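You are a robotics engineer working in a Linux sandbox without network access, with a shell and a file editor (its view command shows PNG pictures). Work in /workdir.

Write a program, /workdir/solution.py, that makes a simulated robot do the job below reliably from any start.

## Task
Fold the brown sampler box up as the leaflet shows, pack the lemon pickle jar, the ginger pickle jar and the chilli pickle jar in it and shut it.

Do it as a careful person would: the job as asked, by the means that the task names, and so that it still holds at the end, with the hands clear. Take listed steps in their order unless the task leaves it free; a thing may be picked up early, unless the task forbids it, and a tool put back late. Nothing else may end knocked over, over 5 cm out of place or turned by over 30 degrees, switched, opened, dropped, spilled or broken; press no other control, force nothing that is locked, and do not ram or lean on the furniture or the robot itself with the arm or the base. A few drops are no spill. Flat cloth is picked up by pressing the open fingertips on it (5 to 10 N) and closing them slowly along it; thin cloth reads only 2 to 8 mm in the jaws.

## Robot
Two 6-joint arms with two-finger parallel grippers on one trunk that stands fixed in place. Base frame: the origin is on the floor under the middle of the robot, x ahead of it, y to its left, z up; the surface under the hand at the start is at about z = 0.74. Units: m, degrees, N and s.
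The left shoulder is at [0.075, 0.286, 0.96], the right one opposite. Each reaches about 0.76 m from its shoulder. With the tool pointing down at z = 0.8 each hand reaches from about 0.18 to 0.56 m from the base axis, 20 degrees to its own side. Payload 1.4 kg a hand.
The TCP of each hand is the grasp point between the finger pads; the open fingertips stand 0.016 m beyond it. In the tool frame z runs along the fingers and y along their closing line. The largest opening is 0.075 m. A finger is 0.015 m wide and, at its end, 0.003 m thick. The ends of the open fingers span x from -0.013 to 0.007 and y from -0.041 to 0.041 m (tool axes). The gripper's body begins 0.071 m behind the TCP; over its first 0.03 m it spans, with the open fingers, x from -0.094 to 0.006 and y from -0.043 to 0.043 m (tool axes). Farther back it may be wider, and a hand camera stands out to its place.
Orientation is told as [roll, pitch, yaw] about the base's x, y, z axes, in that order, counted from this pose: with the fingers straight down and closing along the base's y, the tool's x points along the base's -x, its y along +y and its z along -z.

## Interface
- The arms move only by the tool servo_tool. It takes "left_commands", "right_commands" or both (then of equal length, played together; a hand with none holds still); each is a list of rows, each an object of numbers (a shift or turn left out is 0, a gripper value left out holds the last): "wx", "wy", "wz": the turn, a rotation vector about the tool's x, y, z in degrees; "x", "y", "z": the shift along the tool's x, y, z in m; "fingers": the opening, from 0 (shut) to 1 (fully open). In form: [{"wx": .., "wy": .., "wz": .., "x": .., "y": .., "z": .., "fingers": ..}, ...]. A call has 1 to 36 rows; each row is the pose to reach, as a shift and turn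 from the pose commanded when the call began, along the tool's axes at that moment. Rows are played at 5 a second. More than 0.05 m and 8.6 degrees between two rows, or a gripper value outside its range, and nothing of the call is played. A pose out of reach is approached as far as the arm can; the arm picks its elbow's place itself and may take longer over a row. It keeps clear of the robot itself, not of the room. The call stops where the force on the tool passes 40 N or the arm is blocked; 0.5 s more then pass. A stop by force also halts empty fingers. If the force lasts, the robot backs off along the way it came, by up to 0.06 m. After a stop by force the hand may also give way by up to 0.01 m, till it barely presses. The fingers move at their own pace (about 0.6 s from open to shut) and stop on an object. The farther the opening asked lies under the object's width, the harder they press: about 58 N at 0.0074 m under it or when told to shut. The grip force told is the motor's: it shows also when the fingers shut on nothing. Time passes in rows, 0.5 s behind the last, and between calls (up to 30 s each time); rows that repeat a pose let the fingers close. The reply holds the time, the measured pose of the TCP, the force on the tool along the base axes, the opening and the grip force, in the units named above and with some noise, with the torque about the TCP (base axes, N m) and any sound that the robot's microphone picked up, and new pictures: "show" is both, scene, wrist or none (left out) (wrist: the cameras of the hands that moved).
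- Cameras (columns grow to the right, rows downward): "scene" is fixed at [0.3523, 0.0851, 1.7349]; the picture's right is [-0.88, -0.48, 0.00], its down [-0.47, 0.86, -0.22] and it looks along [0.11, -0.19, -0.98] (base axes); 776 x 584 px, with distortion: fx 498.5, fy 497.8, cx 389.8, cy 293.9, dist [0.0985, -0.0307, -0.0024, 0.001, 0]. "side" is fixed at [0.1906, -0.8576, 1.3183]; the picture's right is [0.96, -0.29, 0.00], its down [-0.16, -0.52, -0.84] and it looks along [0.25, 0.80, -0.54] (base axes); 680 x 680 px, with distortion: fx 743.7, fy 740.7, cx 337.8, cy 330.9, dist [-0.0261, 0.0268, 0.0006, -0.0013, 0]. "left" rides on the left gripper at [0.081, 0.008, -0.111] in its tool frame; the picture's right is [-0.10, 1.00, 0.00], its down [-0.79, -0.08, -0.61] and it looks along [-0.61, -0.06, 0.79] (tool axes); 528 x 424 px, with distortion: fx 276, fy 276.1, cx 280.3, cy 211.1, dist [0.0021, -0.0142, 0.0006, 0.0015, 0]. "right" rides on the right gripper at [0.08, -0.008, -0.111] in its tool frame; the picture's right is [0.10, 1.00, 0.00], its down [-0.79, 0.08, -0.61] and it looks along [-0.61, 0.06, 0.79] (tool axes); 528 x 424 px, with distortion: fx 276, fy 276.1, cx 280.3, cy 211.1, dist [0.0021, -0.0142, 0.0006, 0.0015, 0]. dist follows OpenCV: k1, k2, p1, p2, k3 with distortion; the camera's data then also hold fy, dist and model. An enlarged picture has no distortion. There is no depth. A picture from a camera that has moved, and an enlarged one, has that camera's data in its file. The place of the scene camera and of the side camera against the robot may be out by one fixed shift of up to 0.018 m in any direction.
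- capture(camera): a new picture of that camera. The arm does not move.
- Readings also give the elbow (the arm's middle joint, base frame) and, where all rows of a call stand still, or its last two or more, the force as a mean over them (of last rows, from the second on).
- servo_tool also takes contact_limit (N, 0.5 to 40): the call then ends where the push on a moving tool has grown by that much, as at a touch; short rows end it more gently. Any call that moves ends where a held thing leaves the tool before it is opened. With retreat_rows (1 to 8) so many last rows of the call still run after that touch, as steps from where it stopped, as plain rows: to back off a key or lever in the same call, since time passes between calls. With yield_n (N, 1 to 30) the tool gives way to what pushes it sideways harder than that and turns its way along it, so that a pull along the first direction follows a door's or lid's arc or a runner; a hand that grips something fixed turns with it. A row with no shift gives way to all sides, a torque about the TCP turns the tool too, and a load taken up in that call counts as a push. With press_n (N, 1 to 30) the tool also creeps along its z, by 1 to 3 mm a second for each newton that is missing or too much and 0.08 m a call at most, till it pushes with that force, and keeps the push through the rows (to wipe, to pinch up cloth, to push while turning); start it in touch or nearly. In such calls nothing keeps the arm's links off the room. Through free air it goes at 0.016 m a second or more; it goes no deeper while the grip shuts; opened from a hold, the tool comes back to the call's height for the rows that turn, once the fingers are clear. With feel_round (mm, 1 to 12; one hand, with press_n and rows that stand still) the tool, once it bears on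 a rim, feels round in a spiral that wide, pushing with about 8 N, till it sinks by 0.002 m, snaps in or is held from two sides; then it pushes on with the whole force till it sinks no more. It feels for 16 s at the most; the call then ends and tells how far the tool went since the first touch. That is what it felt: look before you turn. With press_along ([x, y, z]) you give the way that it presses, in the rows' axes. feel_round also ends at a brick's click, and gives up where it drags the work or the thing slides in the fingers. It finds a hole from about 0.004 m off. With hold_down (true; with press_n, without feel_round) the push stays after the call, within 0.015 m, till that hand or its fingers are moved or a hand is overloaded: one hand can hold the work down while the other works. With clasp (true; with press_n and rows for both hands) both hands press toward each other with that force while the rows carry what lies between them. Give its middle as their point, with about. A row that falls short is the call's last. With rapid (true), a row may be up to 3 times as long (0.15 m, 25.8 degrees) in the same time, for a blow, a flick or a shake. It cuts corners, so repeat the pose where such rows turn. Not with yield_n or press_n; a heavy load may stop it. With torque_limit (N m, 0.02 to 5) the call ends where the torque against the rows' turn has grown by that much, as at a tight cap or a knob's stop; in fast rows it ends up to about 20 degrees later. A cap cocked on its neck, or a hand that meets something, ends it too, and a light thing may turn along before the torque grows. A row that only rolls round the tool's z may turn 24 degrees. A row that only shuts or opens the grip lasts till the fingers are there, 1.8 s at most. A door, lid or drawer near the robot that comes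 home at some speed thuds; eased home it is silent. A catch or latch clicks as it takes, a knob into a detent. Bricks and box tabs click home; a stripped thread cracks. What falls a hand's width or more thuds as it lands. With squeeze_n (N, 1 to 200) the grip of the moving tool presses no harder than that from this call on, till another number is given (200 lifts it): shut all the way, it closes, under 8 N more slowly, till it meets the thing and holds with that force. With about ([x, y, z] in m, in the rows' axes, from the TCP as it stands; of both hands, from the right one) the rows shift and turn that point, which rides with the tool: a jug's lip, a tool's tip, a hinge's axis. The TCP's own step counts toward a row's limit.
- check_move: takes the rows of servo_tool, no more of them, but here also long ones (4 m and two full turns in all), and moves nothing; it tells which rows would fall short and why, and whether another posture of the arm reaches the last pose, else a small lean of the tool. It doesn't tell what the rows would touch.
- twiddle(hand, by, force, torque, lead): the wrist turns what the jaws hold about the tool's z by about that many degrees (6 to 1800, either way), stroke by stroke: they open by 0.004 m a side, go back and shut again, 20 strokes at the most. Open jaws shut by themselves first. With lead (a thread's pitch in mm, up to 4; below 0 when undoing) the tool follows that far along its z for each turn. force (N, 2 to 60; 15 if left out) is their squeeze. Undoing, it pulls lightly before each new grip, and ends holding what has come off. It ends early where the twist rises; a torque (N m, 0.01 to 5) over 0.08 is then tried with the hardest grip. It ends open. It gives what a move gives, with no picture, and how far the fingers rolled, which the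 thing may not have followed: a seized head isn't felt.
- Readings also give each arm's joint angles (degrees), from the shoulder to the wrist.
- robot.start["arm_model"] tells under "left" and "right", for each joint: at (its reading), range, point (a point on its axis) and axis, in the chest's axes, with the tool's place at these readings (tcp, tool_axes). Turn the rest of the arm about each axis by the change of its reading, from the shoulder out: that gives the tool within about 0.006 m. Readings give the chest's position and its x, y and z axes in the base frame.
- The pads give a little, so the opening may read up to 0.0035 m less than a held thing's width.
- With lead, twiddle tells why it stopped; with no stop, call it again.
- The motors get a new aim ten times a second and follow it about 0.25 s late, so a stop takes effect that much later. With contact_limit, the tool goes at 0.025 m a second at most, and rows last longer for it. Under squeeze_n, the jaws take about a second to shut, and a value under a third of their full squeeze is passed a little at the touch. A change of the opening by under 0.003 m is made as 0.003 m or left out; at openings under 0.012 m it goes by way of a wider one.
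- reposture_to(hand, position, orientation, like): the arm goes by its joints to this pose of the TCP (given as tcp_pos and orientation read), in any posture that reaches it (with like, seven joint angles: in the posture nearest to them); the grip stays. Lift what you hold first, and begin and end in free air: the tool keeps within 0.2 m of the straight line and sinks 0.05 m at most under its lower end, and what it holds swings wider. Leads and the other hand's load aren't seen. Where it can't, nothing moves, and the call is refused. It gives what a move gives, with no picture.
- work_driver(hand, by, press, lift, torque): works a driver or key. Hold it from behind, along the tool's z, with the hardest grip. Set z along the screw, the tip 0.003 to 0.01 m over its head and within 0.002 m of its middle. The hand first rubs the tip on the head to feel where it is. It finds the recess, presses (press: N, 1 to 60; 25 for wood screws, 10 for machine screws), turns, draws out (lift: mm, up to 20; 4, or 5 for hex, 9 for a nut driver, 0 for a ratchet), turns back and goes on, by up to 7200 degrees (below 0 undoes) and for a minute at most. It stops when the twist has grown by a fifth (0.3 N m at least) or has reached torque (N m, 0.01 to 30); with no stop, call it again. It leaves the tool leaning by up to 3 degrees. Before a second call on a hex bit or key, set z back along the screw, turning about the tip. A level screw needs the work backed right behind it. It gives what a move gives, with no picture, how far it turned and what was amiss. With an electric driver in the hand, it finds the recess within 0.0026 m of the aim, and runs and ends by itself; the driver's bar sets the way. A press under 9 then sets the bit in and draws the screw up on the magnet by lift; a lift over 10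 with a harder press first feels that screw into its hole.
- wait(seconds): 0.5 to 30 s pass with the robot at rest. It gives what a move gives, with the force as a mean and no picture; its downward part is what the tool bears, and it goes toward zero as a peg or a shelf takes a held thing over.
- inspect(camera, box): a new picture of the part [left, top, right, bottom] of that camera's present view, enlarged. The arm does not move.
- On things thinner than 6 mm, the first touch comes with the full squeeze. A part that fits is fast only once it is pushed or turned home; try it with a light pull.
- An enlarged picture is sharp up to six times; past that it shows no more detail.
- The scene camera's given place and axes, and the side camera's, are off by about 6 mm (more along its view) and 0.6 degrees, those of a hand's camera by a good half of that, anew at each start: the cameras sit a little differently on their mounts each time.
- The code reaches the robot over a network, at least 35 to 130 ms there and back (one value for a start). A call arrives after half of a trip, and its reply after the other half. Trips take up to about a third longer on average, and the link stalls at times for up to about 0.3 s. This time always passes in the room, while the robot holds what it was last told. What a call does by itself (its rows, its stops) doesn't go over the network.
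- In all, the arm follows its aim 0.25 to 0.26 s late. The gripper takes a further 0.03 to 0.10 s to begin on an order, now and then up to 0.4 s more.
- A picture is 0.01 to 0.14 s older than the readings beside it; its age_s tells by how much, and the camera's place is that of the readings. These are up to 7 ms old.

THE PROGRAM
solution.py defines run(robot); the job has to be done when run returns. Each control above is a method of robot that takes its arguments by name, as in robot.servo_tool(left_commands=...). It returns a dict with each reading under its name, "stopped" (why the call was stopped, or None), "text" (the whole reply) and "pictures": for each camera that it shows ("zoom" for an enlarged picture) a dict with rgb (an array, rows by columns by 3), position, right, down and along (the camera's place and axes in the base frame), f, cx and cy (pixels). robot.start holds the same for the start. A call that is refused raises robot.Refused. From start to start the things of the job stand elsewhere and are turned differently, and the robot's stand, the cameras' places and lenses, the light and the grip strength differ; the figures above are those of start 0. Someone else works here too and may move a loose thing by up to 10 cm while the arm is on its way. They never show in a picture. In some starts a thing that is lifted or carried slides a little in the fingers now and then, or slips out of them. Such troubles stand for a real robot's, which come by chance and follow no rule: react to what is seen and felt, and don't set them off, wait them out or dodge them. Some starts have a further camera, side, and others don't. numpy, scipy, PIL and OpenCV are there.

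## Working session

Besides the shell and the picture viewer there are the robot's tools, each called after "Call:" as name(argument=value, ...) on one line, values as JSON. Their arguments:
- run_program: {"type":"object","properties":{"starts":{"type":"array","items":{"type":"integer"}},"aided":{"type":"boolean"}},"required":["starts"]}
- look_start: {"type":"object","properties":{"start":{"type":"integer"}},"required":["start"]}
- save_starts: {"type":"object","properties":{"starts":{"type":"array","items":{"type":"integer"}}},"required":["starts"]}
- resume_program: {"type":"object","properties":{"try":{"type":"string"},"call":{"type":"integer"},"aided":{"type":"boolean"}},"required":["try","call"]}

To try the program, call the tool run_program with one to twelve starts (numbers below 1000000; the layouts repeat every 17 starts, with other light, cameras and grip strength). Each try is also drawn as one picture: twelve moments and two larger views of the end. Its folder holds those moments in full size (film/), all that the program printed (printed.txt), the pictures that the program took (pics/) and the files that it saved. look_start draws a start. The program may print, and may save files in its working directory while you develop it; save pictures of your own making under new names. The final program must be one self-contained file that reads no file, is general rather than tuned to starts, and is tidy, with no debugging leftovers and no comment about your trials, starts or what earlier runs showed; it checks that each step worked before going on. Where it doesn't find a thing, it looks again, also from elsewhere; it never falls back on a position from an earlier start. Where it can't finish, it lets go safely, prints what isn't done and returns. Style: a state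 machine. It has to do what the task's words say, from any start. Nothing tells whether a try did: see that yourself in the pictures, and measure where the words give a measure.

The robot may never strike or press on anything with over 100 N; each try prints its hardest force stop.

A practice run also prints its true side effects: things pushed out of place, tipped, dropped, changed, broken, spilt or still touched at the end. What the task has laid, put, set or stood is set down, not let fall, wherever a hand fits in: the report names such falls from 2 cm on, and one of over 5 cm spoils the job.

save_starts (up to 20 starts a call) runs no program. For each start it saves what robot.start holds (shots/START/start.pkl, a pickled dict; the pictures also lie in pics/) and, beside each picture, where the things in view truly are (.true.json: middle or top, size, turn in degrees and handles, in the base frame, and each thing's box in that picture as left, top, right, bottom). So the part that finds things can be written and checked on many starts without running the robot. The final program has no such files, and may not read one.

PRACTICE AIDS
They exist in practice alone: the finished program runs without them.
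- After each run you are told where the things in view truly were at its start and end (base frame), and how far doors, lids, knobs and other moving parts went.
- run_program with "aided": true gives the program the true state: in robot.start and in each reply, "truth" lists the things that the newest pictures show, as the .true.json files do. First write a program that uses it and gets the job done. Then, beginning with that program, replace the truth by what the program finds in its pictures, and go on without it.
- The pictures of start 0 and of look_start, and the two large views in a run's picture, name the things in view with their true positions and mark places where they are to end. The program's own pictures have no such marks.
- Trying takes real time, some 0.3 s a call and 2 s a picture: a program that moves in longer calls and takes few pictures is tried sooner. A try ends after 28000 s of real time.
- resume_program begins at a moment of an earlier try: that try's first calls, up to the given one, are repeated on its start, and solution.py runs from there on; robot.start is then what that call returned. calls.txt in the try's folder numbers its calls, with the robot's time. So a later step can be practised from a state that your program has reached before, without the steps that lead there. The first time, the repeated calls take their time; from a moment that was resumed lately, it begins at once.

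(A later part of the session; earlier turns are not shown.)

```bash
cd /workdir && cat src/m0_geo.py src/m1_box.py src/m2_see.py t4.py
```

```text
"""Folds the sampler box in the leaflet's order, packs the three jars and shuts the lid.

Lengths are metres in the base frame and millimetres in the box frame (u towards the front
wall, v towards the near side wall, z up from the table). Angles are degrees unless noted.
"""
import math

import cv2
import numpy as np
from scipy.spatial.transform import Rotation

HANDS = ('left', 'right')
UP = np.array([0.0, 0.0, 1.0])
DOWN = np.diag([-1.0, 1.0, -1.0])
TABLE = 0.74
TIP = 0.016
RAD = math.pi / 180


# ---------------------------------------------------------------- geometry

def unit(v):
    v = np.asarray(v, float)
    return v / np.linalg.norm(v, axis=-1, keepdims=True)


def cs(angle):
    return math.cos(angle * RAD), math.sin(angle * RAD)


def turn(vector):
    """Rotation matrix of a rotation vector in radians."""
    return cv2.Rodrigues(np.array(vector, float))[0]


def rot(axis, angle):
    return turn(unit(axis) * angle * RAD)


def rotvec(R):
    return Rotation.from_matrix(R).as_rotvec()


def frame(z, x):
    """Tool axes with the fingers along z and the camera towards x."""
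    z = unit(z)
    x = unit(np.asarray(x, float) - z * (z @ x))
    return np.stack([x, np.cross(z, x), z], 1)


def facing(azimuth, pitch=0):
    """Tool pointing down, camera behind it, fingers pitched forward towards the azimuth."""
    return rot(UP, azimuth) @ rot([0, 1, 0], -pitch) @ DOWN


def steps(a, b, d=8):
    return list(np.linspace(a, b, int(math.ceil(abs(b - a) / d)) + 1))[1:]


class Chain:
    """Forward and inverse kinematics of one arm, from the robot's own arm model."""
    JOINTS = [0, 1, 3, 4, 5, 6]

    def __init__(self, model, chest):
        self.zero = np.array(model['at'])[self.JOINTS] * RAD
        self.limits = np.array(model['range'])[self.JOINTS] * RAD
        self.points = np.array(model['point'])[self.JOINTS] + chest
        self.axes = unit(np.array(model['axis'])[self.JOINTS])
        self.tcp = np.array(model['tcp']) + chest
        u, _, v = np.linalg.svd(np.array(model['tool_axes']).T)
        self.tool = u @ v

    def forward(self, q):
        R, t, points, axes = np.eye(3), np.zeros(3), [], []
        for point, axis, d in zip(self.points, self.axes, q - self.zero):
            points.append(R @ point + t)
            axes.append(R @ axis)
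            Q = turn(axis * d)
            t = t + R @ (point - Q @ point)
            R = R @ Q
        return R @ self.tcp + t, R @ self.tool, np.array(points), np.array(axes)

    def jacobian(self, q):
        p, R, points, axes = self.forward(q)
        return p, R, np.vstack([np.cross(axes, p - points).T, axes.T])

    def inverse(self, p, R, q=None):
        """Joint angles for a pose and their least distance to a limit (negative: not reachable)."""
        if q is None:
            wrist = p - R[:, 2] * 0.15 - self.points[0]
            azimuth = math.atan2(wrist[1], wrist[0]) * np.sign(self.axes[0][2])
            best = None
            for roll in (0, -1.3, 1.3):
                found = self.inverse(p, R, np.array([azimuth, 0.6, 1.7, 0.5, 1.57, roll]))
                if best is None or found[1] > best[1]:
                    best = found
                if best[1] > 0:
                    break
            return best
        q = np.array(q, float)
        for _ in range(40):
            p1, R1, J = self.jacobian(q)
            error = np.r_[p - p1, 0.2 * rotvec(R @ R1.T)]
            if np.linalg.norm(error) < 1e-4:
                break
            J[3:] *= 0.2
            dq = np.linalg.solve(J.T @ J + 1e-4 * np.eye(6), J.T @ error)
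            q += dq * min(1, 0.4 / np.abs(dq).max())
            q[2] = max(q[2], 0.01)
        q = (q + math.pi) % (2 * math.pi) - math.pi
        margin = np.minimum(q - self.limits[:, 0], self.limits[:, 1] - q).min() / RAD
        return q, margin if np.linalg.norm(error) < 1e-3 else -99


# ---------------------------------------------------------------- the carton

def mirrored(half):
    return half + [(u, -v) for u, v in reversed(half)]


def blank():
    """Panels of the flat blank: name -> (parent, point on the crease, way outward, outline)."""
    panels = {
        'base': (None, (0, 0), (1, 0), mirrored([(86.5, 81.5), (-86.5, 81.5)])),
        'front': ('base', (86.5, 0), (1, 0), mirrored([(135.6, 81.5), (86.5, 81.5)])),
        'top': ('front', (135.6, 0), (1, 0), mirrored([(142.5, 79), (135.6, 79)])),
        'inner': ('top', (142.5, 0), (1, 0), mirrored([(189, 28), (192.6, 30), (192.6, 60), (189, 62), (189, 78), (142.5, 78)])),
        'back': ('base', (-86.5, 0), (-1, 0), mirrored([(-86.5, 81.5), (-135.4, 81.5)])),
        'lid': ('back', (-135.4, 0), (-1, 0), mirrored([(-135.4, 77), (-298.4, 77)])),
        'flap': ('lid', (-298.4, 0), (-1, 0), mirrored([(-298.4, 71), (-338, 61)])),
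    }
    for s, side in SIDES.items():
        def out(points):
            return [(u, s * v) for u, v in points]
        panels[side + ' wall'] = ('base', (0, s * 81.5), (0, s), out([(83.2, 81.5), (83.2, 131), (-83.2, 131), (-83.2, 81.5)]))
        panels[side + ' front ear'] = (side + ' wall', (83.2, 0), (1, 0), out([(83.2, 84), (140, 84), (140, 120), (119, 130), (83.2, 130)]))
        panels[side + ' back ear'] = (side + ' wall', (-83.2, 0), (-1, 0), out([(-83.2, 84), (-140, 84), (-140, 120), (-119, 130), (-83.2, 130)]))
        panels[side + ' wing'] = ('lid', (0, s * 77), (0, s), out([(-140.4, 77), (-144.4, 89), (-153.4, 99), (-166.4, 108), (-184.4, 116), (-275, 116), (-291, 77)]))
    return panels


SIDES = {1: 'near', -1: 'far'}
PANELS = blank()
NAMES = list(PANELS)
HALF = 1.5


def unfold(angles):
    """Rotation and shift of each panel, from the flat blank's mid plane to the box frame."""
    Rs, ts = [np.eye(3)], [np.array([0, 0, HALF])]
    for name, angle in zip(NAMES[1:], angles):
        parent, point, (ou, ov), _ = PANELS[name]
        i, point, Q = NAMES.index(parent), np.array([*point, 0.0]), turn([ov * angle, -ou * angle, 0])
        ts.append(ts[i] + Rs[i] @ (point - Q @ point))
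        Rs.append(Rs[i] @ Q)
    return np.array(Rs), np.array(ts)


class Outline:
    """Points along all cuts and creases of the blank, and a map that names the panel at a flat point."""
    ORIGIN = np.array([350, 140])

    def __init__(self, spacing=5.0):
        self.map = np.full((560, 1120), -1, np.int16)
        for i, name in enumerate(NAMES):
            cv2.fillPoly(self.map, [np.round((np.array(PANELS[name][3]) + self.ORIGIN) * 2).astype(np.int32)], i)
        rows = []
        for i, name in enumerate(NAMES):
            corners = np.array(PANELS[name][3], float)
            for a, b in zip(corners, np.roll(corners, -1, 0)):
                n = int(np.linalg.norm(b - a) / spacing)
                out = unit([b[1] - a[1], a[0] - b[0]]) if n else None
                for k in range(n):
                    p = a + (b - a) * (k + 0.5) / n
                    out = out if self.panel_at(p - out * 1.5) == i else -out
                    j = self.panel_at(p + out)
                    joined = j >= 0 and PANELS[name][0] == NAMES[j]
                    if joined or j < 0 or PANELS[NAMES[j]][0] != name:
                        rows.append([i, j if joined else -1, *p, 0, *out, 0])
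        rows = np.array(rows)
        self.panel, self.parent = rows[:, 0].astype(int), rows[:, 1].astype(int)
        self.point, self.out = rows[:, 2:5], rows[:, 5:8]

    def panel_at(self, p):
        ij = np.round((np.clip(p[..., :2], -349, 209) + self.ORIGIN) * 2).astype(int)
        return self.map[np.clip(ij[..., 1], 0, 559), ij[..., 0]]

    def depths(self, Rs, ts, eye, targets):
        """Where the rays from the eye to the targets meet each panel (1: at the target; inf: not at all)."""
        found = []
        for i, (R, t) in enumerate(zip(Rs, ts)):
            e, d = (eye - t) @ R, (targets - eye) @ R
            k = -e[2] / np.where(np.abs(d[:, 2]) < 1e-9, 1e-9, d[:, 2])
            found.append(np.where((k > 0) & (self.panel_at(e + d * k[:, None]) == i), k, np.inf))
        return np.array(found)

    def visible(self, angles, eye):
        """The edges seen from the eye: panel, flat point, way along, way out, and whether card lies behind."""
        Rs, ts = unfold(angles)
        R, n = Rs[self.panel], np.arange(len(self.panel))
        X = np.einsum('nij,nj->ni', R, self.point) + ts[self.panel]
        out, normal, ray = np.einsum('nij,nj->ni', R, self.out), R[:, :, 2], unit(eye - X)
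        along = np.cross(normal, out)
        across = unit(np.cross(along, ray))
        across *= np.sign((across * out).sum(1) + 1e-9)[:, None]
        seen_from, crease = (normal * ray).sum(1), self.parent >= 0
        other = Rs[self.parent][:, :, 2]
        contour = crease & (seen_from * (other * ray).sum(1) < 0)
        X += np.where(contour[:, None], across, normal * np.sign(seen_from)[:, None]) * HALF
        ok = ~crease | contour | ((normal * other).sum(1) < 0.8)
        reach = np.linalg.norm(eye - X, axis=1)
        for shift in (-2.5, 2.5):
            k = self.depths(Rs, ts, eye, X + across * shift)
            k[self.panel, n] = np.inf
            k[self.parent[crease], n[crease]] = np.inf
            ok &= (1 - k.min(0)) * reach < 3
        k = self.depths(Rs, ts, eye, X + across * 5)
        backed = np.isfinite(k).any(0) | (crease & ~contour)
        flat = np.einsum('nji,nj->ni', R, X - ts[self.panel])
        return self.panel[ok], flat[ok], along[ok], across[ok], backed[ok]


# ---------------------------------------------------------------- seeing

class Picture:
    """An undistorted picture with its camera data and the colour features that tell card from the rest."""

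    def __init__(self, data):
        rgb = data['rgb']
        self.f, self.centre = data['f'], np.array([data['cx'], data['cy']])
        if 'dist' in data:
            K = np.array([[self.f, 0, data['cx']], [0, data.get('fy', self.f), data['cy']], [0, 0, 1]])
            plain = K.copy()
            plain[1, 1] = self.f
            rgb = cv2.undistort(rgb, K, np.array(data['dist'], float), None, plain)
        self.rgb = rgb
        self.position = np.array(data['position'], float)
        u, _, v = np.linalg.svd(np.stack([data['right'], data['down'], data['along']], 1))
        self.axes = u @ v
        r, g, b = np.log(cv2.GaussianBlur(rgb.astype(np.float32), (0, 0), 0.7) + 6).transpose(2, 0, 1)
        self.warmth, self.redness, self.light = g - b + 0.3 * (r - g), r - g, (r + g) / 2
        dark = ((self.light < math.log(50)) & (self.warmth < 0.15)) | (rgb.max(2) == 0)
        self.blocked = cv2.dilate(cv2.morphologyEx(dark.astype(np.uint8), cv2.MORPH_OPEN, np.ones((7, 7))), np.ones((5, 5)))

    def pixels(self, X):
        return X[..., :2] / np.maximum(X[..., 2:], 1e-3) * self.f + self.centre

    def sample(self, layer, uv, outside):
        uv = uv.astype(np.float32)
        return cv2.remap(layer, uv[..., 0], uv[..., 1], cv2.INTER_LINEAR, None, cv2.BORDER_CONSTANT, outside)

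    def edge_profiles(self, uv, along, across, backed, reach):
        """For each point, how much each offset along its normal looks like an edge of card; and where it can be seen."""
        t = np.arange(-reach - 4, reach + 5)
        grid = uv[:, None] + t[None, :, None] * across[:, None]
        warmth, light = (np.mean([self.sample(layer, grid + k * along[:, None], 0) for k in (-3, -1.5, 0, 1.5, 3)], 0)
                         for layer in (self.warmth, self.light))
        blocked = self.sample(self.blocked.astype(np.float32), grid, 1)

        def at(a, k):
            return a[:, 4 + k:a.shape[1] - 4 + k]

        def step(a):
            return (at(a, -1) + at(a, -2) - at(a, 1) - at(a, 2)) / 2

        card = np.clip((at(warmth, -2) + at(warmth, -3)) / 2 / 0.2 - 1.4, 0, 1)
        rim = np.clip(step(warmth) / 0.3 + np.clip(step(light), 0, 1) / 1.5 - 0.15, 0, None)
        rim *= np.clip((0.55 - np.minimum(at(warmth, 3), at(warmth, 4)) / np.maximum(at(warmth, -3), 0.2) + 0.35) / 0.2, 0.25, 1)
        shade = np.abs(step(light) - (at(light, -4) - at(light, -2) + at(light, 2) - at(light, 4)) * 0.6)
        strength = np.where(backed[:, None], np.clip(shade / 0.25 - 0.15, 0, None), rim) * card
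        seen = np.maximum(at(blocked, -3), at(blocked, 3)) < 0.5
        strength = strength * seen
        peak = cv2.dilate(strength.astype(np.float32), np.ones((1, 5)))
        return strength ** 3 / np.maximum(peak, 1e-3) ** 2 / np.maximum(peak, 1), seen


def align(profiles, A, start, scatter, weight):
    """The whitened state z that best lays the points on their edges, when they move by A @ z pixels."""
    reach = profiles.shape[1] // 2
    t, rows = np.arange(-reach, reach + 1), np.arange(len(A))
    Z = np.vstack([start, start + np.random.default_rng(0).normal(size=(1500, len(start))) * scatter])

    def blurred(table, sigma):
        return table @ np.exp(-0.5 * ((t[:, None] - t[None]) / sigma) ** 2)

    def look_up(table, Z):
        k = np.clip((Z - start) @ A.T + reach, 0, 2 * reach - 1e-3)
        i = k.astype(int)
        return table[rows, i] * (1 - k + i) + table[rows, i + 1] * (k - i)

    def gain(mass):
        return np.log(1 + np.minimum(mass, 2.5) / 0.5)

    sigmas = [s for s in (7, 5, 3.5, 2.5) if s < reach / 3] + [1.8, 1.3, 1.3]
    for keep, sigma in zip([40, 40, 20, 20, 10, 10, 10], sigmas):
        mass, moment = blurred(profiles, sigma), blurred(profiles * t, sigma)
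        Z = Z[np.argsort(0.5 * (Z ** 2).sum(1) - look_up(gain(mass), Z) @ weight * 2)[:keep]]
        for _ in range(3):
            m = look_up(mass, Z)
            w = weight * m / (m + 0.5) * 2 / sigma ** 2 * 2
            target = look_up(moment, Z) / (m + 1e-6) + A @ start
            H = np.einsum('kn,ni,nj->kij', w, A, A, optimize=True) + np.eye(len(start))
            Z = np.linalg.solve(H, ((w * target) @ A)[..., None])[..., 0]
    m = look_up(mass, Z)
    best = np.argmax(gain(m) @ weight * 2 - 0.5 * (Z ** 2).sum(1))
    return Z[best], H[best], np.minimum(m[best], 1)


def fit_edges(outline, picture, x0, P, place, guess=None):
    """Updates the state (x0, P) from a picture. place(x) gives the crease angles and the box's pose in the camera."""
    values, vectors = np.linalg.eigh(P)
    L = vectors[:, values > 1e-12] * np.sqrt(values[values > 1e-12])
    z = np.zeros(L.shape[1]) if guess is None else np.linalg.lstsq(L, guess - x0, rcond=None)[0]
    for limit, scatter in ((48, 1.0), (20, 0.3), (7, 0.0)):
        x = x0 + L @ z
        angles, R, t = place(x)
        panel, flat, along, across, backed = outline.visible(angles, -R.T @ t * 1000)

        def points(x):
            angles, R, t = place(x)
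            Rs, ts = unfold(angles)
            return (np.einsum('nij,nj->ni', Rs[panel], flat) + ts[panel]) @ R.T / 1000 + t

        X = points(x)
        uv = picture.pixels(X)
        keep = (X[:, 2] > 0.03) & (uv > 0).all(1) & (uv < picture.rgb.shape[1::-1]).all(1)
        if keep.sum() < 12:
            return None
        panel, flat, backed, X, uv = panel[keep], flat[keep], backed[keep], X[keep], uv[keep]
        along, across = (picture.pixels(X + d[keep] @ R.T / 1000) - uv for d in (along, across))
        span = np.linalg.norm(along, axis=1)
        along = unit(along)
        normal = along[:, ::-1] * [1, -1]
        normal *= np.sign((normal * across).sum(1))[:, None]
        J = np.stack([((picture.pixels(points(x + d)) - uv) * normal).sum(1) / 1e-5 for d in np.eye(len(x)) * 1e-5], 1)
        A = J @ L
        reach = int(np.clip(3 * np.percentile(np.linalg.norm(A, axis=1), 95) + 4, 7, limit))
        profiles, seen = picture.edge_profiles(uv, along, normal, backed, reach)
        weight = np.where(backed, 0.1, 0.25) * np.minimum(1, span * 0.8)
        z, H, support = align(profiles, A, z, scatter, weight)
    seen = seen[:, reach]
    return dict(x=x0 + L @ z, P=L @ np.linalg.inv(H) @ L.T, surprise=z @ z, panel=panel[seen], support=support[seen],
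                backed=backed[seen], uv=uv[seen], weight=weight[seen])

import pickle,time,sys
exec(''.join(open('src/'+f).read() for f in ('m0_geo.py','m1_box.py','m2_see.py')))
np.set_printoptions(precision=1,suppress=True,linewidth=200)
O=Outline()
def tb(truth):
    b=[t for t in truth if t['name']=='brown sampler box'][0]; return np.r_[b['centre'][:2],.74],rot(UP,b['yaw']-90)
def draw(pic,r):
    im=pic.rgb[:,:,::-1].copy()
    for uv,s,b in zip(r['uv'],r['support'],r['backed']): cv2.circle(im,tuple(np.round(uv*8).astype(int)),8,((255,255,0) if b else (0,255,0)) if s>.5 else (0,0,255),-1,16,3)
    return im
if __name__=='__main__':
    out=[];ims=[]
    for i in (2,3,9,12):
        d,model=pickle.load(open(f'runs/074_start{i}/data.pkl','rb'))
        c,RB=tb([x for x in d if x[0]=='scene'][0][3])
        for k,(cam,p,last,truth) in enumerate(d):
            if cam=='side': continue
            p=dict(p); p['rgb']=cv2.imdecode(p['rgb'],1); pic=Picture(p)
            def place(x):
                Rc=turn(x[3:])@pic.axes; return np.zeros(14),Rc.T@RB,Rc.T@(c-pic.position-x[:3])
            t0=time.time(); r=fit_edges(O,pic,np.zeros(6),np.diag([.01]*3+[(.8 if cam=='scene' else 3)*RAD]*3)**2,place)
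            if r is None: continue
            out.append((i,cam,p,last,r,c,RB))
            if k%8==1: print(i,cam,r['x'][:3]*1000,r['x'][3:]/RAD,np.sqrt(np.diag(r['P']))[:3]*1000,'sup %.2f n %d t %.2f'%(r['support'][~r['backed']].mean(),len(r['uv']),time.time()-t0))
            if k%16==1: ims.append(cv2.resize(draw(pic,r),(528,424)))
    pickle.dump(out,open('v/fits.pkl','wb'))
    print(np.percentile([o[4]['support'][~o[4]['backed']].mean() for o in out],[0,5,25,50,100])*100)
    cv2.imwrite('v/a.png',np.vstack([np.hstack(ims[k:k+3]) for k in range(0,6,3)]))
```

```bash
cd /workdir && cat lib1.py prim.py off.py
```

```text
import math, pickle
import numpy as np, cv2
from scipy.spatial.transform import Rotation as Rot
np.set_printoptions(precision=4, suppress=True, linewidth=160)
DOWN = np.diag([-1.0, 1.0, -1.0])
HANDS = ('left', 'right')
def unit(v):
    v = np.asarray(v, float); return v / np.linalg.norm(v)
def rot(axis, deg):
    return Rot.from_rotvec(unit(axis) * math.radians(deg)).as_matrix()
def rpy(r, p, y):
    return Rot.from_euler('xyz', [r, p, y], degrees=True).as_matrix() @ DOWN
def to_rpy(R):
    return Rot.from_matrix(R @ DOWN).as_euler('xyz', degrees=True)
def rvec(R):
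    return np.degrees(Rot.from_matrix(R).as_rotvec())

class Kin:
    """Forward and inverse kinematics of one arm, from the robot's own arm model."""
    USED = [0, 1, 3, 4, 5, 6]
    def __init__(s, model, chest):
        s.q0 = np.radians(np.array(model['at'])[s.USED])
        s.lim = np.radians(np.array(model['range'])[s.USED])
        s.pt = np.array(model['point'])[s.USED] + chest
        s.ax = np.array([unit(model['axis'][i]) for i in s.USED])
        s.tcp = np.array(model['tcp']) + chest
        U, _, V = np.linalg.svd(np.array(model['tool_axes']).T)
        s.R0 = U @ V
        s.K = [np.array([[0, -a[2], a[1]], [a[2], 0, -a[0]], [-a[1], a[0], 0]]) for a in s.ax]
    def fk(s, q):
        R = np.eye(3); t = np.zeros(3); pts = []; axs = []
        for i in range(6):
            pts.append(R @ s.pt[i] + t); axs.append(R @ s.ax[i])
            d = q[i] - s.q0[i]; K = s.K[i]
            Q = np.eye(3) + math.sin(d) * K + (1 - math.cos(d)) * (K @ K)
            t = t + R @ (s.pt[i] - Q @ s.pt[i]); R = R @ Q
        return R @ s.tcp + t, R @ s.R0, np.array(pts), np.array(axs)
    def jac(s, q):
        p, R, pts, axs = s.fk(q)
        return p, R, np.vstack([np.cross(axs, p - pts).T, axs.T])
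    def seed(s, p, R):
        best = None
        for j6 in (0, -1.3, 1.3):
            w = p - R[:, 2] * .15 - s.pt[0]; q = np.array([math.atan2(w[1], w[0]), .6, 1.7, .5, 1.57, j6]); q[0] *= np.sign(s.ax[0][2])
            q, m = s.ik(p, R, q)
            if best is None or m > best[1]: best = q, m
            if m > 0: break
        return best[0]
    def ik(s, p, R, q=None):
        q = np.array(s.q0 if q is None else q, float)
        for _ in range(60):
            p1, R1, J = s.jac(q)
            e = np.r_[p - p1, 0.2 * Rot.from_matrix(R @ R1.T).as_rotvec()]
            if np.linalg.norm(e) < 1e-4: break
            J[3:] *= 0.2
            dq = np.linalg.solve(J.T @ J + 1e-4 * np.eye(6), J.T @ e)
            q += dq * min(1, 0.4 / np.abs(dq).max()); q[2] = max(q[2], 0.01)
        q = (q + math.pi) % (2 * math.pi) - math.pi
        margin = np.degrees(np.minimum(q - s.lim[:, 0], s.lim[:, 1] - q))
        return q, (margin.min() if np.linalg.norm(e) < 1e-3 else -99)

STIFF = np.array([250, 400, 350, 11, 12, 10.0])
TIP = 0.016
class Short(Exception): pass
def W(p=None, R=None, f=None, F=None, at=None): return (p, R, f, F, at)
class Rig:
    def __init__(s, robot, start):
        import glob
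        s.robot = robot; s.last = robot.start; s.rec = []; s.allow = False; s.k = 0
        s.shot = pickle.load(open('/workdir/shots/%d/start.pkl' % start, 'rb')); s.cams = s.shot['pictures']
        s.kin = {h: Kin(s.shot['arm_model'][h], np.array([0, 0, .96])) for h in HANDS}
        s.cmd = {h: s.meas(h) for h in HANDS}
        if s.last['time'] > .5:
            best = None
            for f in sorted(glob.glob('/workdir/runs/*_start%d/rec.pkl' % start)):
                for cmd, l in pickle.load(open(f, 'rb')):
                    d = abs(l['time'] - s.last['time']) * .005 + sum(np.linalg.norm(np.array(l[h + '_tcp_pos']) - s.last[h + '_tcp_pos']) for h in HANDS)
                    if best is None or d <= best[0]: best = (d, cmd, f)
            s.cmd = dict(best[1]); print('resumed', round(best[0], 4), best[2])
        s.see(robot.capture(camera='scene')['truth'])
    def see(s, truth):
        s.truth = truth
        if any(t['name'] == 'brown sampler box' for t in truth): s.B = Box(truth)
        s.ang = {**getattr(s, 'ang', {}), **{t['name'][18:]: t['now'] for t in truth if 'now' in t}}
    def meas(s, h): return np.array(s.last[h + '_tcp_pos']), rpy(*s.last[h + '_orientation'])
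    def q(s, h): return np.radians(np.array(s.last[h + '_joint angles'])[Kin.USED])
    def force(s, h): return np.array(s.last[h + '_ft_force'])
    def torque(s, h): return np.array(s.last[h + '_torque'])
    def width(s, h): return s.last[h + '_width']
    def grip(s, h): return s.last[h + '_grip_force']
    def loaded(s, h, p, R, F, at):
        k = s.kin[h]; q, _ = k.ik(p, R, s.q(h)); p0, R0, J = k.jac(q)
        at = p + R[:, 2] * TIP if at is None else at
        p1, R1 = k.fk(q + J.T @ np.r_[F, np.cross(at - p, F)] / STIFF)[:2]
        return p + p1 - p0, R1 @ R0.T @ R
    def dense(s, h, way, step, turn):
        p0, R0 = s.cmd[h]; out = []
        for p1, R1, f, F, at in way:
            p1 = p0 if p1 is None else np.asarray(p1, float); R1 = R0 if R1 is None else R1
            if F is not None: p1, R1 = s.loaded(h, p1, R1, np.asarray(F, float), at)
            rv = Rot.from_matrix(R0.T @ R1).as_rotvec()
            n = max(1, math.ceil(np.linalg.norm(p1 - p0) / step - 1e-6), math.ceil(math.degrees(np.linalg.norm(rv)) / turn - 1e-6))
            for k in range(1, n + 1):
                out.append((p0 + (p1 - p0) * k / n, R0 @ Rot.from_rotvec(rv * k / n).as_matrix(), f))
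            p0, R0 = p1, R1
        return out
    def go(s, h=None, way=None, step=0.04, turn=8.5, say=None, **kw):
        if h: kw[h] = way
        ways = {h: s.dense(h, kw.pop(h), step, turn) for h in HANDS if h in kw}
        n = max(len(w) for w in ways.values())
        for h in ways: ways[h] += [ways[h][-1]] * (n - len(ways[h]))
        for a in range(0, n, 36):
            args = dict(kw)
            for h, w in ways.items():
                p0, R0 = s.cmd[h]; rows = []
                for p, R, f in w[a:a + 36]:
                    row = dict(zip(('x', 'y', 'z', 'wx', 'wy', 'wz'), map(float, [*(R0.T @ (p - p0)), *rvec(R0.T @ R)])))
                    if f is not None: row['fingers'] = float(min(1, max(0, f / .075)))
                    rows.append(row)
                args[h + '_commands'] = rows
            s.last = s.robot.servo_tool(**args)
            odd = [l for l in s.last['text'].split('\n') if not l.startswith(('left_', 'right_', 'chest', 'time', 'left joints', 'right joints', 'stops so far'))]
            bad = s.last['stopped'] or 'out of reach' in s.last['text']; soft = 'held thing left' in s.last['text']
            for h, w in ways.items():
                s.cmd[h] = s.meas(h) if bad else w[a:a + 36][-1][:2]
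            s.rec.append((dict(s.cmd), {k: v for k, v in s.last.items() if k != 'pictures'})); pickle.dump(s.rec, open('rec.pkl', 'wb'))
            if odd: print('   !', ' | '.join(odd).replace('out of reach, approached as far as the arm can','OOR').replace('; the commanded pose is now the measured one','').replace(' (the readings are from after the stop)','')[:230])
            if soft:
                k = int(s.last['text'].split('stopped in row ')[1].split()[0]); return s.go(say=say, **kw, **{h: [W(p, R, f) for p, R, f in w[min(a + k, n - 1):]] for h, w in ways.items()})
            if bad and not s.allow:
                for h in ways: s.tell(h, say or '')
                raise Short()
            if bad: break
        if say is not None:
            for h in ways: s.tell(h, say)
        return s.last
    def tell(s, h, say=''):
        p, R = s.meas(h); B = s.B; r = lambda x, n=0: ' '.join(('%%.%df' % n) % v for v in x)
        print('%-7s t%.1f %s tip(%s) z(%s) F(%s) T(%s) w%.1f g%.0f' % (say, s.last['time'], h[0], r(B.L(p + R[:, 2] * TIP)), r(B.R.T @ R[:, 2], 2), r(B.R.T @ s.force(h)), r(B.R.T @ s.torque(h), 1), s.width(h) * 1000, s.grip(h)))
    def look(s, cam, centre=(0, 0, 20), half=.16, box=None, name=''):
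        if cam in HANDS: box = box or (70, 50, 490, 386)
        else:
            c = s.cams[cam]; X = s.B.P(*centre); uv = project(c, X); r = half * c['f'] / ((X - c['position']) @ c['along'])
            H, Wd = c['rgb'].shape[:2]; rx = r * Wd / H
            box = [max(0, uv[0] - rx), max(0, uv[1] - r), min(Wd, uv[0] + rx), min(H, uv[1] + r)]
        out = s.robot.inspect(camera=cam, box=[int(b) for b in box]); p = out['pictures']['zoom']; s.see(out['truth'])
        cv2.imwrite('a%02d.png' % s.k, p['rgb'][:, :, ::-1]); print('  >>', s.k, name, angles(out['truth'])); s.k += 1
        return p
    def squeeze(s, h, n, tries=5):
        for i in range(tries):
            w0 = s.width(h); s.go(h, [W(f=0)], squeeze_n=n)
            if s.grip(h) > .75 * n and abs(s.width(h) - w0) < .002 or s.width(h) < .001: break
        s.tell(h, 'squeeze')
class Box:
    def __init__(s, truth):
        T = {t['name']: t for t in truth}; b = T['brown sampler box']
        s.c = np.array([*b['centre'][:2], 0.74]); s.R = rot([0, 0, 1], b['yaw'] - 90)
    def P(s, u, v, z=0): return s.c + s.R @ np.array([u, v, z]) / 1000
    def D(s, u, v, z=0): return s.R @ unit([u, v, z])
    def L(s, p): return s.R.T @ (p - s.c) * 1000
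def frame(z, x):
    z = unit(z); x = unit(np.asarray(x, float) - z * (z @ x)); return np.stack([x, np.cross(z, x), z], 1)
UP = np.array([0, 0, 1.0])
class Hinge:
    """O on the crease, o outward, n inside normal, cam = side of the camera along the crease."""
    def __init__(s, O, o, n, cam): s.O, s.o, s.n, s.x = O, o, n, cam
    def dir(s, e): return s.o * math.cos(math.radians(e)) + s.n * math.sin(math.radians(e))
    def R(s, e, pitch=0):
        c, t = math.cos(math.radians(pitch)), math.sin(math.radians(pitch))
        return frame(-s.dir(e) * c - s.x * t, s.x)
    def pt(s, a, b=0): return s.O + (s.o * a + s.n * b) / 1000
    def inner(s, tip, e, w, f=None, F=None, pitch=0, at=None):
        R = s.R(e, pitch); mid = tip + s.dir(e - 90) * w / 2000
        return W(mid - R[:, 2] * TIP, R, (w if f is None else f) / 1000, F, mid if at == 'mid' else tip)
    def arc(s, e, f, r=22, pitch=0, F=None, side=0):
        R = s.R(e, pitch); return W(s.O + s.dir(e) * r / 1000 + s.dir(e + 90) * side / 1000 - R[:, 2] * TIP, R, f / 1000, F)
def steps(a, b, d=8): return list(np.linspace(a, b, int(math.ceil(abs(b - a) / d)) + 1))[1:]
def project(p, X):
    d = X - p['position']; z = d @ p['along']; x = d @ p['right'] / z; y = d @ p['down'] / z
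    if 'dist' in p:
        k1, k2, p1, p2, k3 = p['dist']; r = x * x + y * y; f = 1 + k1 * r + k2 * r * r + k3 * r ** 3
        x, y = x * f + 2 * p1 * x * y + p2 * (r + 2 * x * x), y * f + p1 * (r + 2 * y * y) + 2 * p2 * x * y
    return np.stack([p['f'] * x + p['cx'], p.get('fy', p['f']) * y + p['cy']], -1)

_seen = {}
def angles(truth):
    out = {t['name'][18:].replace('left ', 'L').replace('right ', 'R').replace('front ear','fe').replace('back ear','be').replace('lid wing','wing').replace(' wall','').replace('wall ','').replace('lid flap','flap'): t['now'] for t in truth if 'now' in t}
    txt = ' '.join('%s=%.0f' % (k, v) for k, v in sorted(out.items()) if abs(v - _seen.get(k, 0)) > 1)
    _seen.update({k: v for k, v in out.items() if abs(v - _seen.get(k, 0)) > 1})
    for t in truth:
        if t['name'] == 'brown sampler box':
            b = np.r_[np.array(t['centre']) * 1000, t['yaw'] - 90, t['tilt']]
            if np.abs(b - _seen.get('box', 0)).max() > 1.5: txt += ' box ' + ' '.join('%.0f' % x for x in b); _seen['box'] = b
    return txt
import builtins
_log = open('log.txt', 'w')
def print(*a): builtins.print(*a, file=_log, flush=True)
def run(robot):
    try: main(robot)
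    except Short: print('MOVE FELL SHORT')
def tips(g, h, H):
    p, R = g.meas(h); y = R[:, 1] * np.sign(R[:, 1] @ H.o); m = p + R[:, 2] * TIP
    return m - y * g.width(h) / 2, m + y * g.width(h) / 2
def claw(g, h, H, L, top=145, P=28, S=24, stages=5, e=87.0, look=False):
    """H.O on the card's mid plane at the crease, L = flap width"""
    w = min(75, L + 24); a0 = L + 10 - w
    g.go(h, [H.inner(H.pt(a0, 25), e, w), H.inner(H.pt(a0, 6), e, w)])
    def press(a, e, w, n=P): return H.inner(H.pt(a, 0), e, w, F=-H.n * n, at='mid')
    g.go(h, [H.inner(H.pt(a0, 1), e, w), press(a0, e, w, 10), press(a0, e, w, 20)], say='press')
    axis = np.cross(H.o, H.n)
    for i in range(6):
        F = g.force(h) @ H.n; cp = (g.torque(h) @ axis) / max(F, 5) * 1000
        print('   cp', round(cp), round(F), e)
        if -w * .25 < cp < w * .2: break
        e += 1.0 if cp > 0 else -1.0
        g.go(h, [press(a0, e, w, 20)])
    e -= 1
    g.go(h, [press(-12, e, L + 12, P * .8), press(-5, e, L + 4, P)], say='close')
    g.squeeze(h, S)
    for stage in range(stages):
        tip = tips(g, h, H)[0]; w = g.width(h) * 1000
        if w < 8: break
        g.go(h, [H.inner(tip, x, w, 0, F=-H.n * P) for x in [e + 2] + steps(e + 2, top, 6) + [top] * 3], say='lift')
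        if look: g.look(h)
        if g.width(h) * 1000 < w - 10: return False
        e = 89; back = tip - H.o * .007
        g.go(h, [H.inner(tip, top, L + 8, F=-H.n * P * .5)] * 2 + [H.inner(tip + H.n * .005, top, L + 10)] + [H.inner(back + H.n * .007, x, L + 16) for x in steps(top, e)], say='back')
        if look: g.look(h)
        g.go(h, [H.inner(back, e, L + 14, F=-H.n * P * .5), H.inner(back, e, w + 5, F=-H.n * P)]); g.squeeze(h, S)
        if look: g.look(h)
    return g.width(h) < .008
def bend(g, h, H, e, top, back, hold, pitch=0, r=15):
    g.go(h, [H.arc(e, 14, r=2), H.arc(e, 14, r=r, pitch=pitch), H.arc(e, 0, r=r, pitch=pitch), H.arc(e, 0, r=r, pitch=pitch)], squeeze_n=200, say='pinch')
    g.go(h, [H.arc(x, 0, r=r, pitch=pitch) for x in steps(e, top)], say='bend')
    if hold: g.robot.wait(seconds=hold)
    g.look(h, name='bent')
    g.go(h, [H.arc(x, 0, r=r, pitch=pitch) for x in steps(top, back)] + [H.arc(back, 30, r=r + 5, pitch=pitch), H.arc(back, 30, r=75, pitch=pitch)], say='back'); g.look(h, name='free')
def finger_cloud():
    pts = []
    for t in np.arange(0, 72, 2.0):
        y = 2.5 + .19 * t if t < 25 else 7.3 + .47 * (t - 25)
        for x, k in ((5, 1), (-7, 1), (-7 - t / 2, .7), (-7 - t, .4)): pts += [(x, y * k, -t), (x, -y * k, -t)]
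    return np.array(pts) / 1000
FINGER = finger_cloud()
def pushing(H, e, R, r, s, span, L, M, f=0):
    """finger behind the flap at angle e; contact about r mm from the crease, tip s mm along H.x; flap reaches span along H.x"""
    d, m = H.dir(e), H.dir(e + 90); P = FINGER @ R.T
    pd, pm, pa = P @ d * 1000, P @ m * 1000, P @ H.x * 1000 + s
    rt = r
    for _ in range(3):
        ok = (pa > span[0]) & (pa < span[1]) & (pd + rt < L); ok[:2] = True
        top = pm[ok].max(); wt = np.exp((pm[ok] - top) / 3); wt /= wt.sum(); rt = r - wt @ pd[ok]
    tip = H.O + (d * rt + H.x * s - m * (top + 1.5)) / 1000
    return W(tip - R[:, 2] * TIP, R, f, m * M / r * 1000 if M else None, tip + wt @ P[ok])
def tipW(tip, R, f=0, F=None): return W(np.asarray(tip) - R[:, 2] * TIP, R, f, F)
def up(g, h, z=.86):
    p, R = g.cmd[h]; return W([p[0], p[1], max(p[2], z)], R)
def land(g, h, tip, R, f=0, n=18):
    g.go(h, [tipW(tip + UP * z / 1000, R, f) for z in (16, 12, 9, 6, 3, 0, -2)])
    for i in range(3):
        if g.force(h)[2] > 8 or g.meas(h)[0][2] - g.cmd[h][0][2] > .003: break
        g.go(h, [W(g.cmd[h][0] - UP * .002), W(g.cmd[h][0] - UP * .004)])
    p, Rm = g.meas(h); tip = np.r_[tip[:2], (p + Rm[:, 2] * TIP)[2]]
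    g.go(h, [tipW(tip, R, f, F=-UP * n)], say='land'); return tip
def hold(g, h, tip, R, n=18):
    g.go(h, [up(g, h), tipW(tip + UP * .11, R), tipW(tip + UP * .02, R)]); return land(g, h, tip, R, 0, n)
def margin(g, h, way): return round(min(g.kin[h].ik(w[0], w[1], g.q(h))[1] for w in way))
def ear(g, h, t, s, R, top=140, lean=8, r=38, e0=-22):
    B = g.B; ax = B.D(0, s * math.sin(math.radians(lean)), math.cos(math.radians(lean)))
    H = Hinge(B.P(t * 83.2, s * 81.5, 1.5), B.D(t, 0), np.cross(B.D(1, 0), ax) * s, ax)
    way = [pushing(H, e, R, r, 24, (0, 48), 57, 0.1 * min(1, max(0, e) / 90)) for e in [e0] + steps(e0, top, 9)]
    print('ear margin', margin(g, h, way))
    g.go(h, [up(g, h), W(way[0][0] + UP * .04, R, 0), way[0]], say='by ear')
    g.go(h, way + [way[-1]] * 5, say='ear'); g.look('side', name='ear bent')
    back = [pushing(H, e, R, 38, 28, (0, 48), 57, 0) for e in steps(top, 70, 15)]
    g.go(h, back + [W(back[-1][0] + UP * .06, R)], say='off')
def yawR(az, pitch=0):
    """tool down, camera behind, facing azimuth az, pointing forward by pitch"""
    return rot(UP, az) @ rot([0, 1, 0], -pitch) @ DOWN
BASE = {'left': np.array([.06, .3, 0]), 'right': np.array([.06, -.3, 0])}
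def radial(h, p): d = p - BASE[h]; return math.degrees(math.atan2(d[1], d[0]))
def refresh(g): g.see(g.robot.capture(camera='scene')['truth']); return g.B
def carry(g, h, c, u, lift=.003):
    B = g.B; p, R = g.cmd[h]; u0 = math.degrees(math.atan2(B.R[1, 0], B.R[0, 0])); way = [W(p + UP * lift, R)]
    for k in np.linspace(0, 1, 9)[1:]:
        Q = rot(UP, (u - u0) * k); way.append(W(B.c + (np.r_[c, .74] - B.c) * k + Q @ (p - B.c) + UP * lift, Q @ R))
    g.go(h, way + [W(way[-1][0] - UP * lift, way[-1][1])], step=.02, turn=5, say='carry')
def off(g, h, to=None, R=None):
    p, R0 = g.cmd[h]; way = [W(p + UP * .02, R0), W([p[0], p[1], max(p[2] + .02, .85)], R0)]
    g.go(h, way + ([tipW(to, R0 if R is None else R)] if to is not None else []))
def chain(H, a, psi, r, out=1.5):
    return H.O + (H.dir(a) * 49.1 + H.dir(a + psi / 2) * 6.9 + H.dir(a + psi) * r + H.dir(a + psi - 90) * out) / 1000
def cs(a): return math.cos(math.radians(a)), math.sin(math.radians(a))
def lidline(B, back, lid):
    """lid hinge point, direction along the lid, inside normal"""
    c, s = cs(back); O = B.P(-86.5 - 48.9 * c, 0, 1.5 + 48.9 * s); c, s = cs(back + lid)
    return O, B.D(-c, 0, s), B.D(s, 0, c)
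def wingW(B, back, lid, s, a, kap, f, sl=122, r=20, out=0):
    O, ax, n = lidline(B, back, lid); c, t = cs(a); d = B.D(0, s) * c + n * t; ck, sk = cs(kap)
    R = frame(-(ax * ck + d * sk), ax * sk - d * ck)
    return tipW(O + B.D(0, s) * .077 + ax * sl / 1000 + d * r / 1000 - R[:, 2] * out / 1000, R, f / 1000)
def tilt(g, h, a):
    B = g.B; p, R = g.cmd[h]; O = B.P(88, 0, 0)
    return [W(O + Q @ (p - O), Q @ R) for Q in [rot(B.D(0, 1), x) for x in steps(0, a, 4)]]
def fly(g, h, *targets):
    k = g.kin[h]; q0, _ = k.ik(*g.cmd[h], g.q(h)); out = []
    for w in targets:
        q1, m = k.ik(w[0], w[1], k.seed(w[0], w[1]))
        if m < 1: print('fly margin', round(m), np.degrees(q1).round())
        n = int(np.degrees(np.abs(q1 - q0)).max() / 7) + 1
        out += [W(*k.fk(q0 + (q1 - q0) * i / n)[:2], w[2]) for i in range(1, n)] + [w]; q0 = q1
    return out
def flapW(B, back, lid, a, pitch, f, v=25, r=18, out=0):
    O, ax, n = lidline(B, back, lid); H = Hinge(O + ax * .163 + B.D(0, 1) * v / 1000, ax, n, B.D(0, 1))
    w = H.arc(a, f, r=r, pitch=pitch); return W(w[0] - w[1][:, 2] * out / 1000, w[1], w[2])
def wingS(B, back, lid, s, v, nin, nout, f=None, sl=122):
    O, ax, n = lidline(B, back, lid); R = frame(-ax, -B.D(0, s))
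    return tipW(O + B.D(0, s) * v / 1000 + ax * sl / 1000 + n * (nin + nout) / 2000, R, (nin - nout if f is None else f) / 1000)
def lidpose(g):
    from scipy.optimize import least_squares
    T = {t['name'][18:]: t for t in g.truth}
    def res(x):
        O, ax, n = lidline(g.B, *x); r = [(x[0] - 30) * .02, (x[1] - 40) * .02]
        if 'lid' in T: r += [*(O + ax * .0815 - T['lid']['centre']) * 1000, (x[1] - T['lid']['now']) * 3]
        if 'back wall' in T: r += [(x[0] - T['back wall']['now']) * 3]
        if 'lid flap' in T: c, s = cs(T['lid flap']['now']); r += [*(O + ax * (.163 + .02 * c) + n * .02 * s - T['lid flap']['centre']) * 1000]
        return r
    x = least_squares(res, [30, 40]); print('   lid', x.x.round(), round(x.cost)); return x.x
def cornerW(B, a, lean, F=None, w=70, d=16, push=0):
    c, s = cs(a); C = B.P(-86.5 - 49.5 * c - 2 * s + push, 0, 1.5 + 49.5 * s - c); c, s = cs(lean)
    R = frame(B.D(s, 0, -c), B.D(-1, 0)); tip = C + R[:, 2] * d / 1000 + R[:, 0] * (7 + d) / 1000
    return W(tip - R[:, 2] * TIP, R, w / 1000, F, C)
def tuckW(B, th, a, e=50, r=27, w=42, v=0):
    c, s = cs(th); E = B.P(-86.5 + 163 * c, v, 50.4 + 163 * s); c, s = cs(th - a); tip = E + B.D(c, 0, s) * r / 1000 + B.D(-s, 0, c) * .003
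    c, s = cs(e); R = frame(B.D(-c, 0, -s), B.D(0, 1)); return W(tip + B.D(-s, 0, c) * w / 2000 - R[:, 2] * TIP, R, w / 1000)
def packjar(g, h, c, pitch, to):
    B = g.B; c = np.r_[c, .766]; R = yawR(radial(h, c), pitch)
    g.go(h, fly(g, h, W(c + UP * .1 - R[:, 2] * .03, R, .075)) + [W(c - R[:, 2] * .05, R), W(c, R)], say='at jar')
    g.go(h, [W(f=0)] * 3, say='grip'); g.go(h, [W(c + UP * .09, R)]); g.robot.wait(seconds=1)
    az = math.degrees(math.atan2(B.R[1, 0], B.R[0, 0])) - 90; R2 = yawR(az, pitch); p = B.P(*to, 30)
    g.go(h, [W(p + UP * .09, R2), W(p + UP * .02, R2), W(p + UP * .005, R2), W(p, R2), W(p, R2)], say='set')
    g.go(h, [W(f=.054)] * 2 + [W(p + UP * .05, R2), W(p + UP * .11, R2)])
import builtins, pickle
src=open('lib1.py').read().split('import builtins')[0]+open('prim.py').read()
exec(src)
shot=pickle.load(open('shots/0/start.pkl','rb'))
K={h:Kin(shot['arm_model'][h],np.array([0,0,.96])) for h in HANDS}
def mkB(x,y,u): return Box([{'name':'brown sampler box','centre':[x,y,.741],'yaw':u+90}])
def ik(h,w):
    best=None
    az=math.radians(radial(h,w[0]))
    for q0 in (K[h].q0,):
        q,m=K[h].ik(w[0],w[1],q0)
        if best is None or m>best[1]: best=(q,m)
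    return np.round(np.degrees(best[0])).astype(int).tolist(),round(best[1])
```

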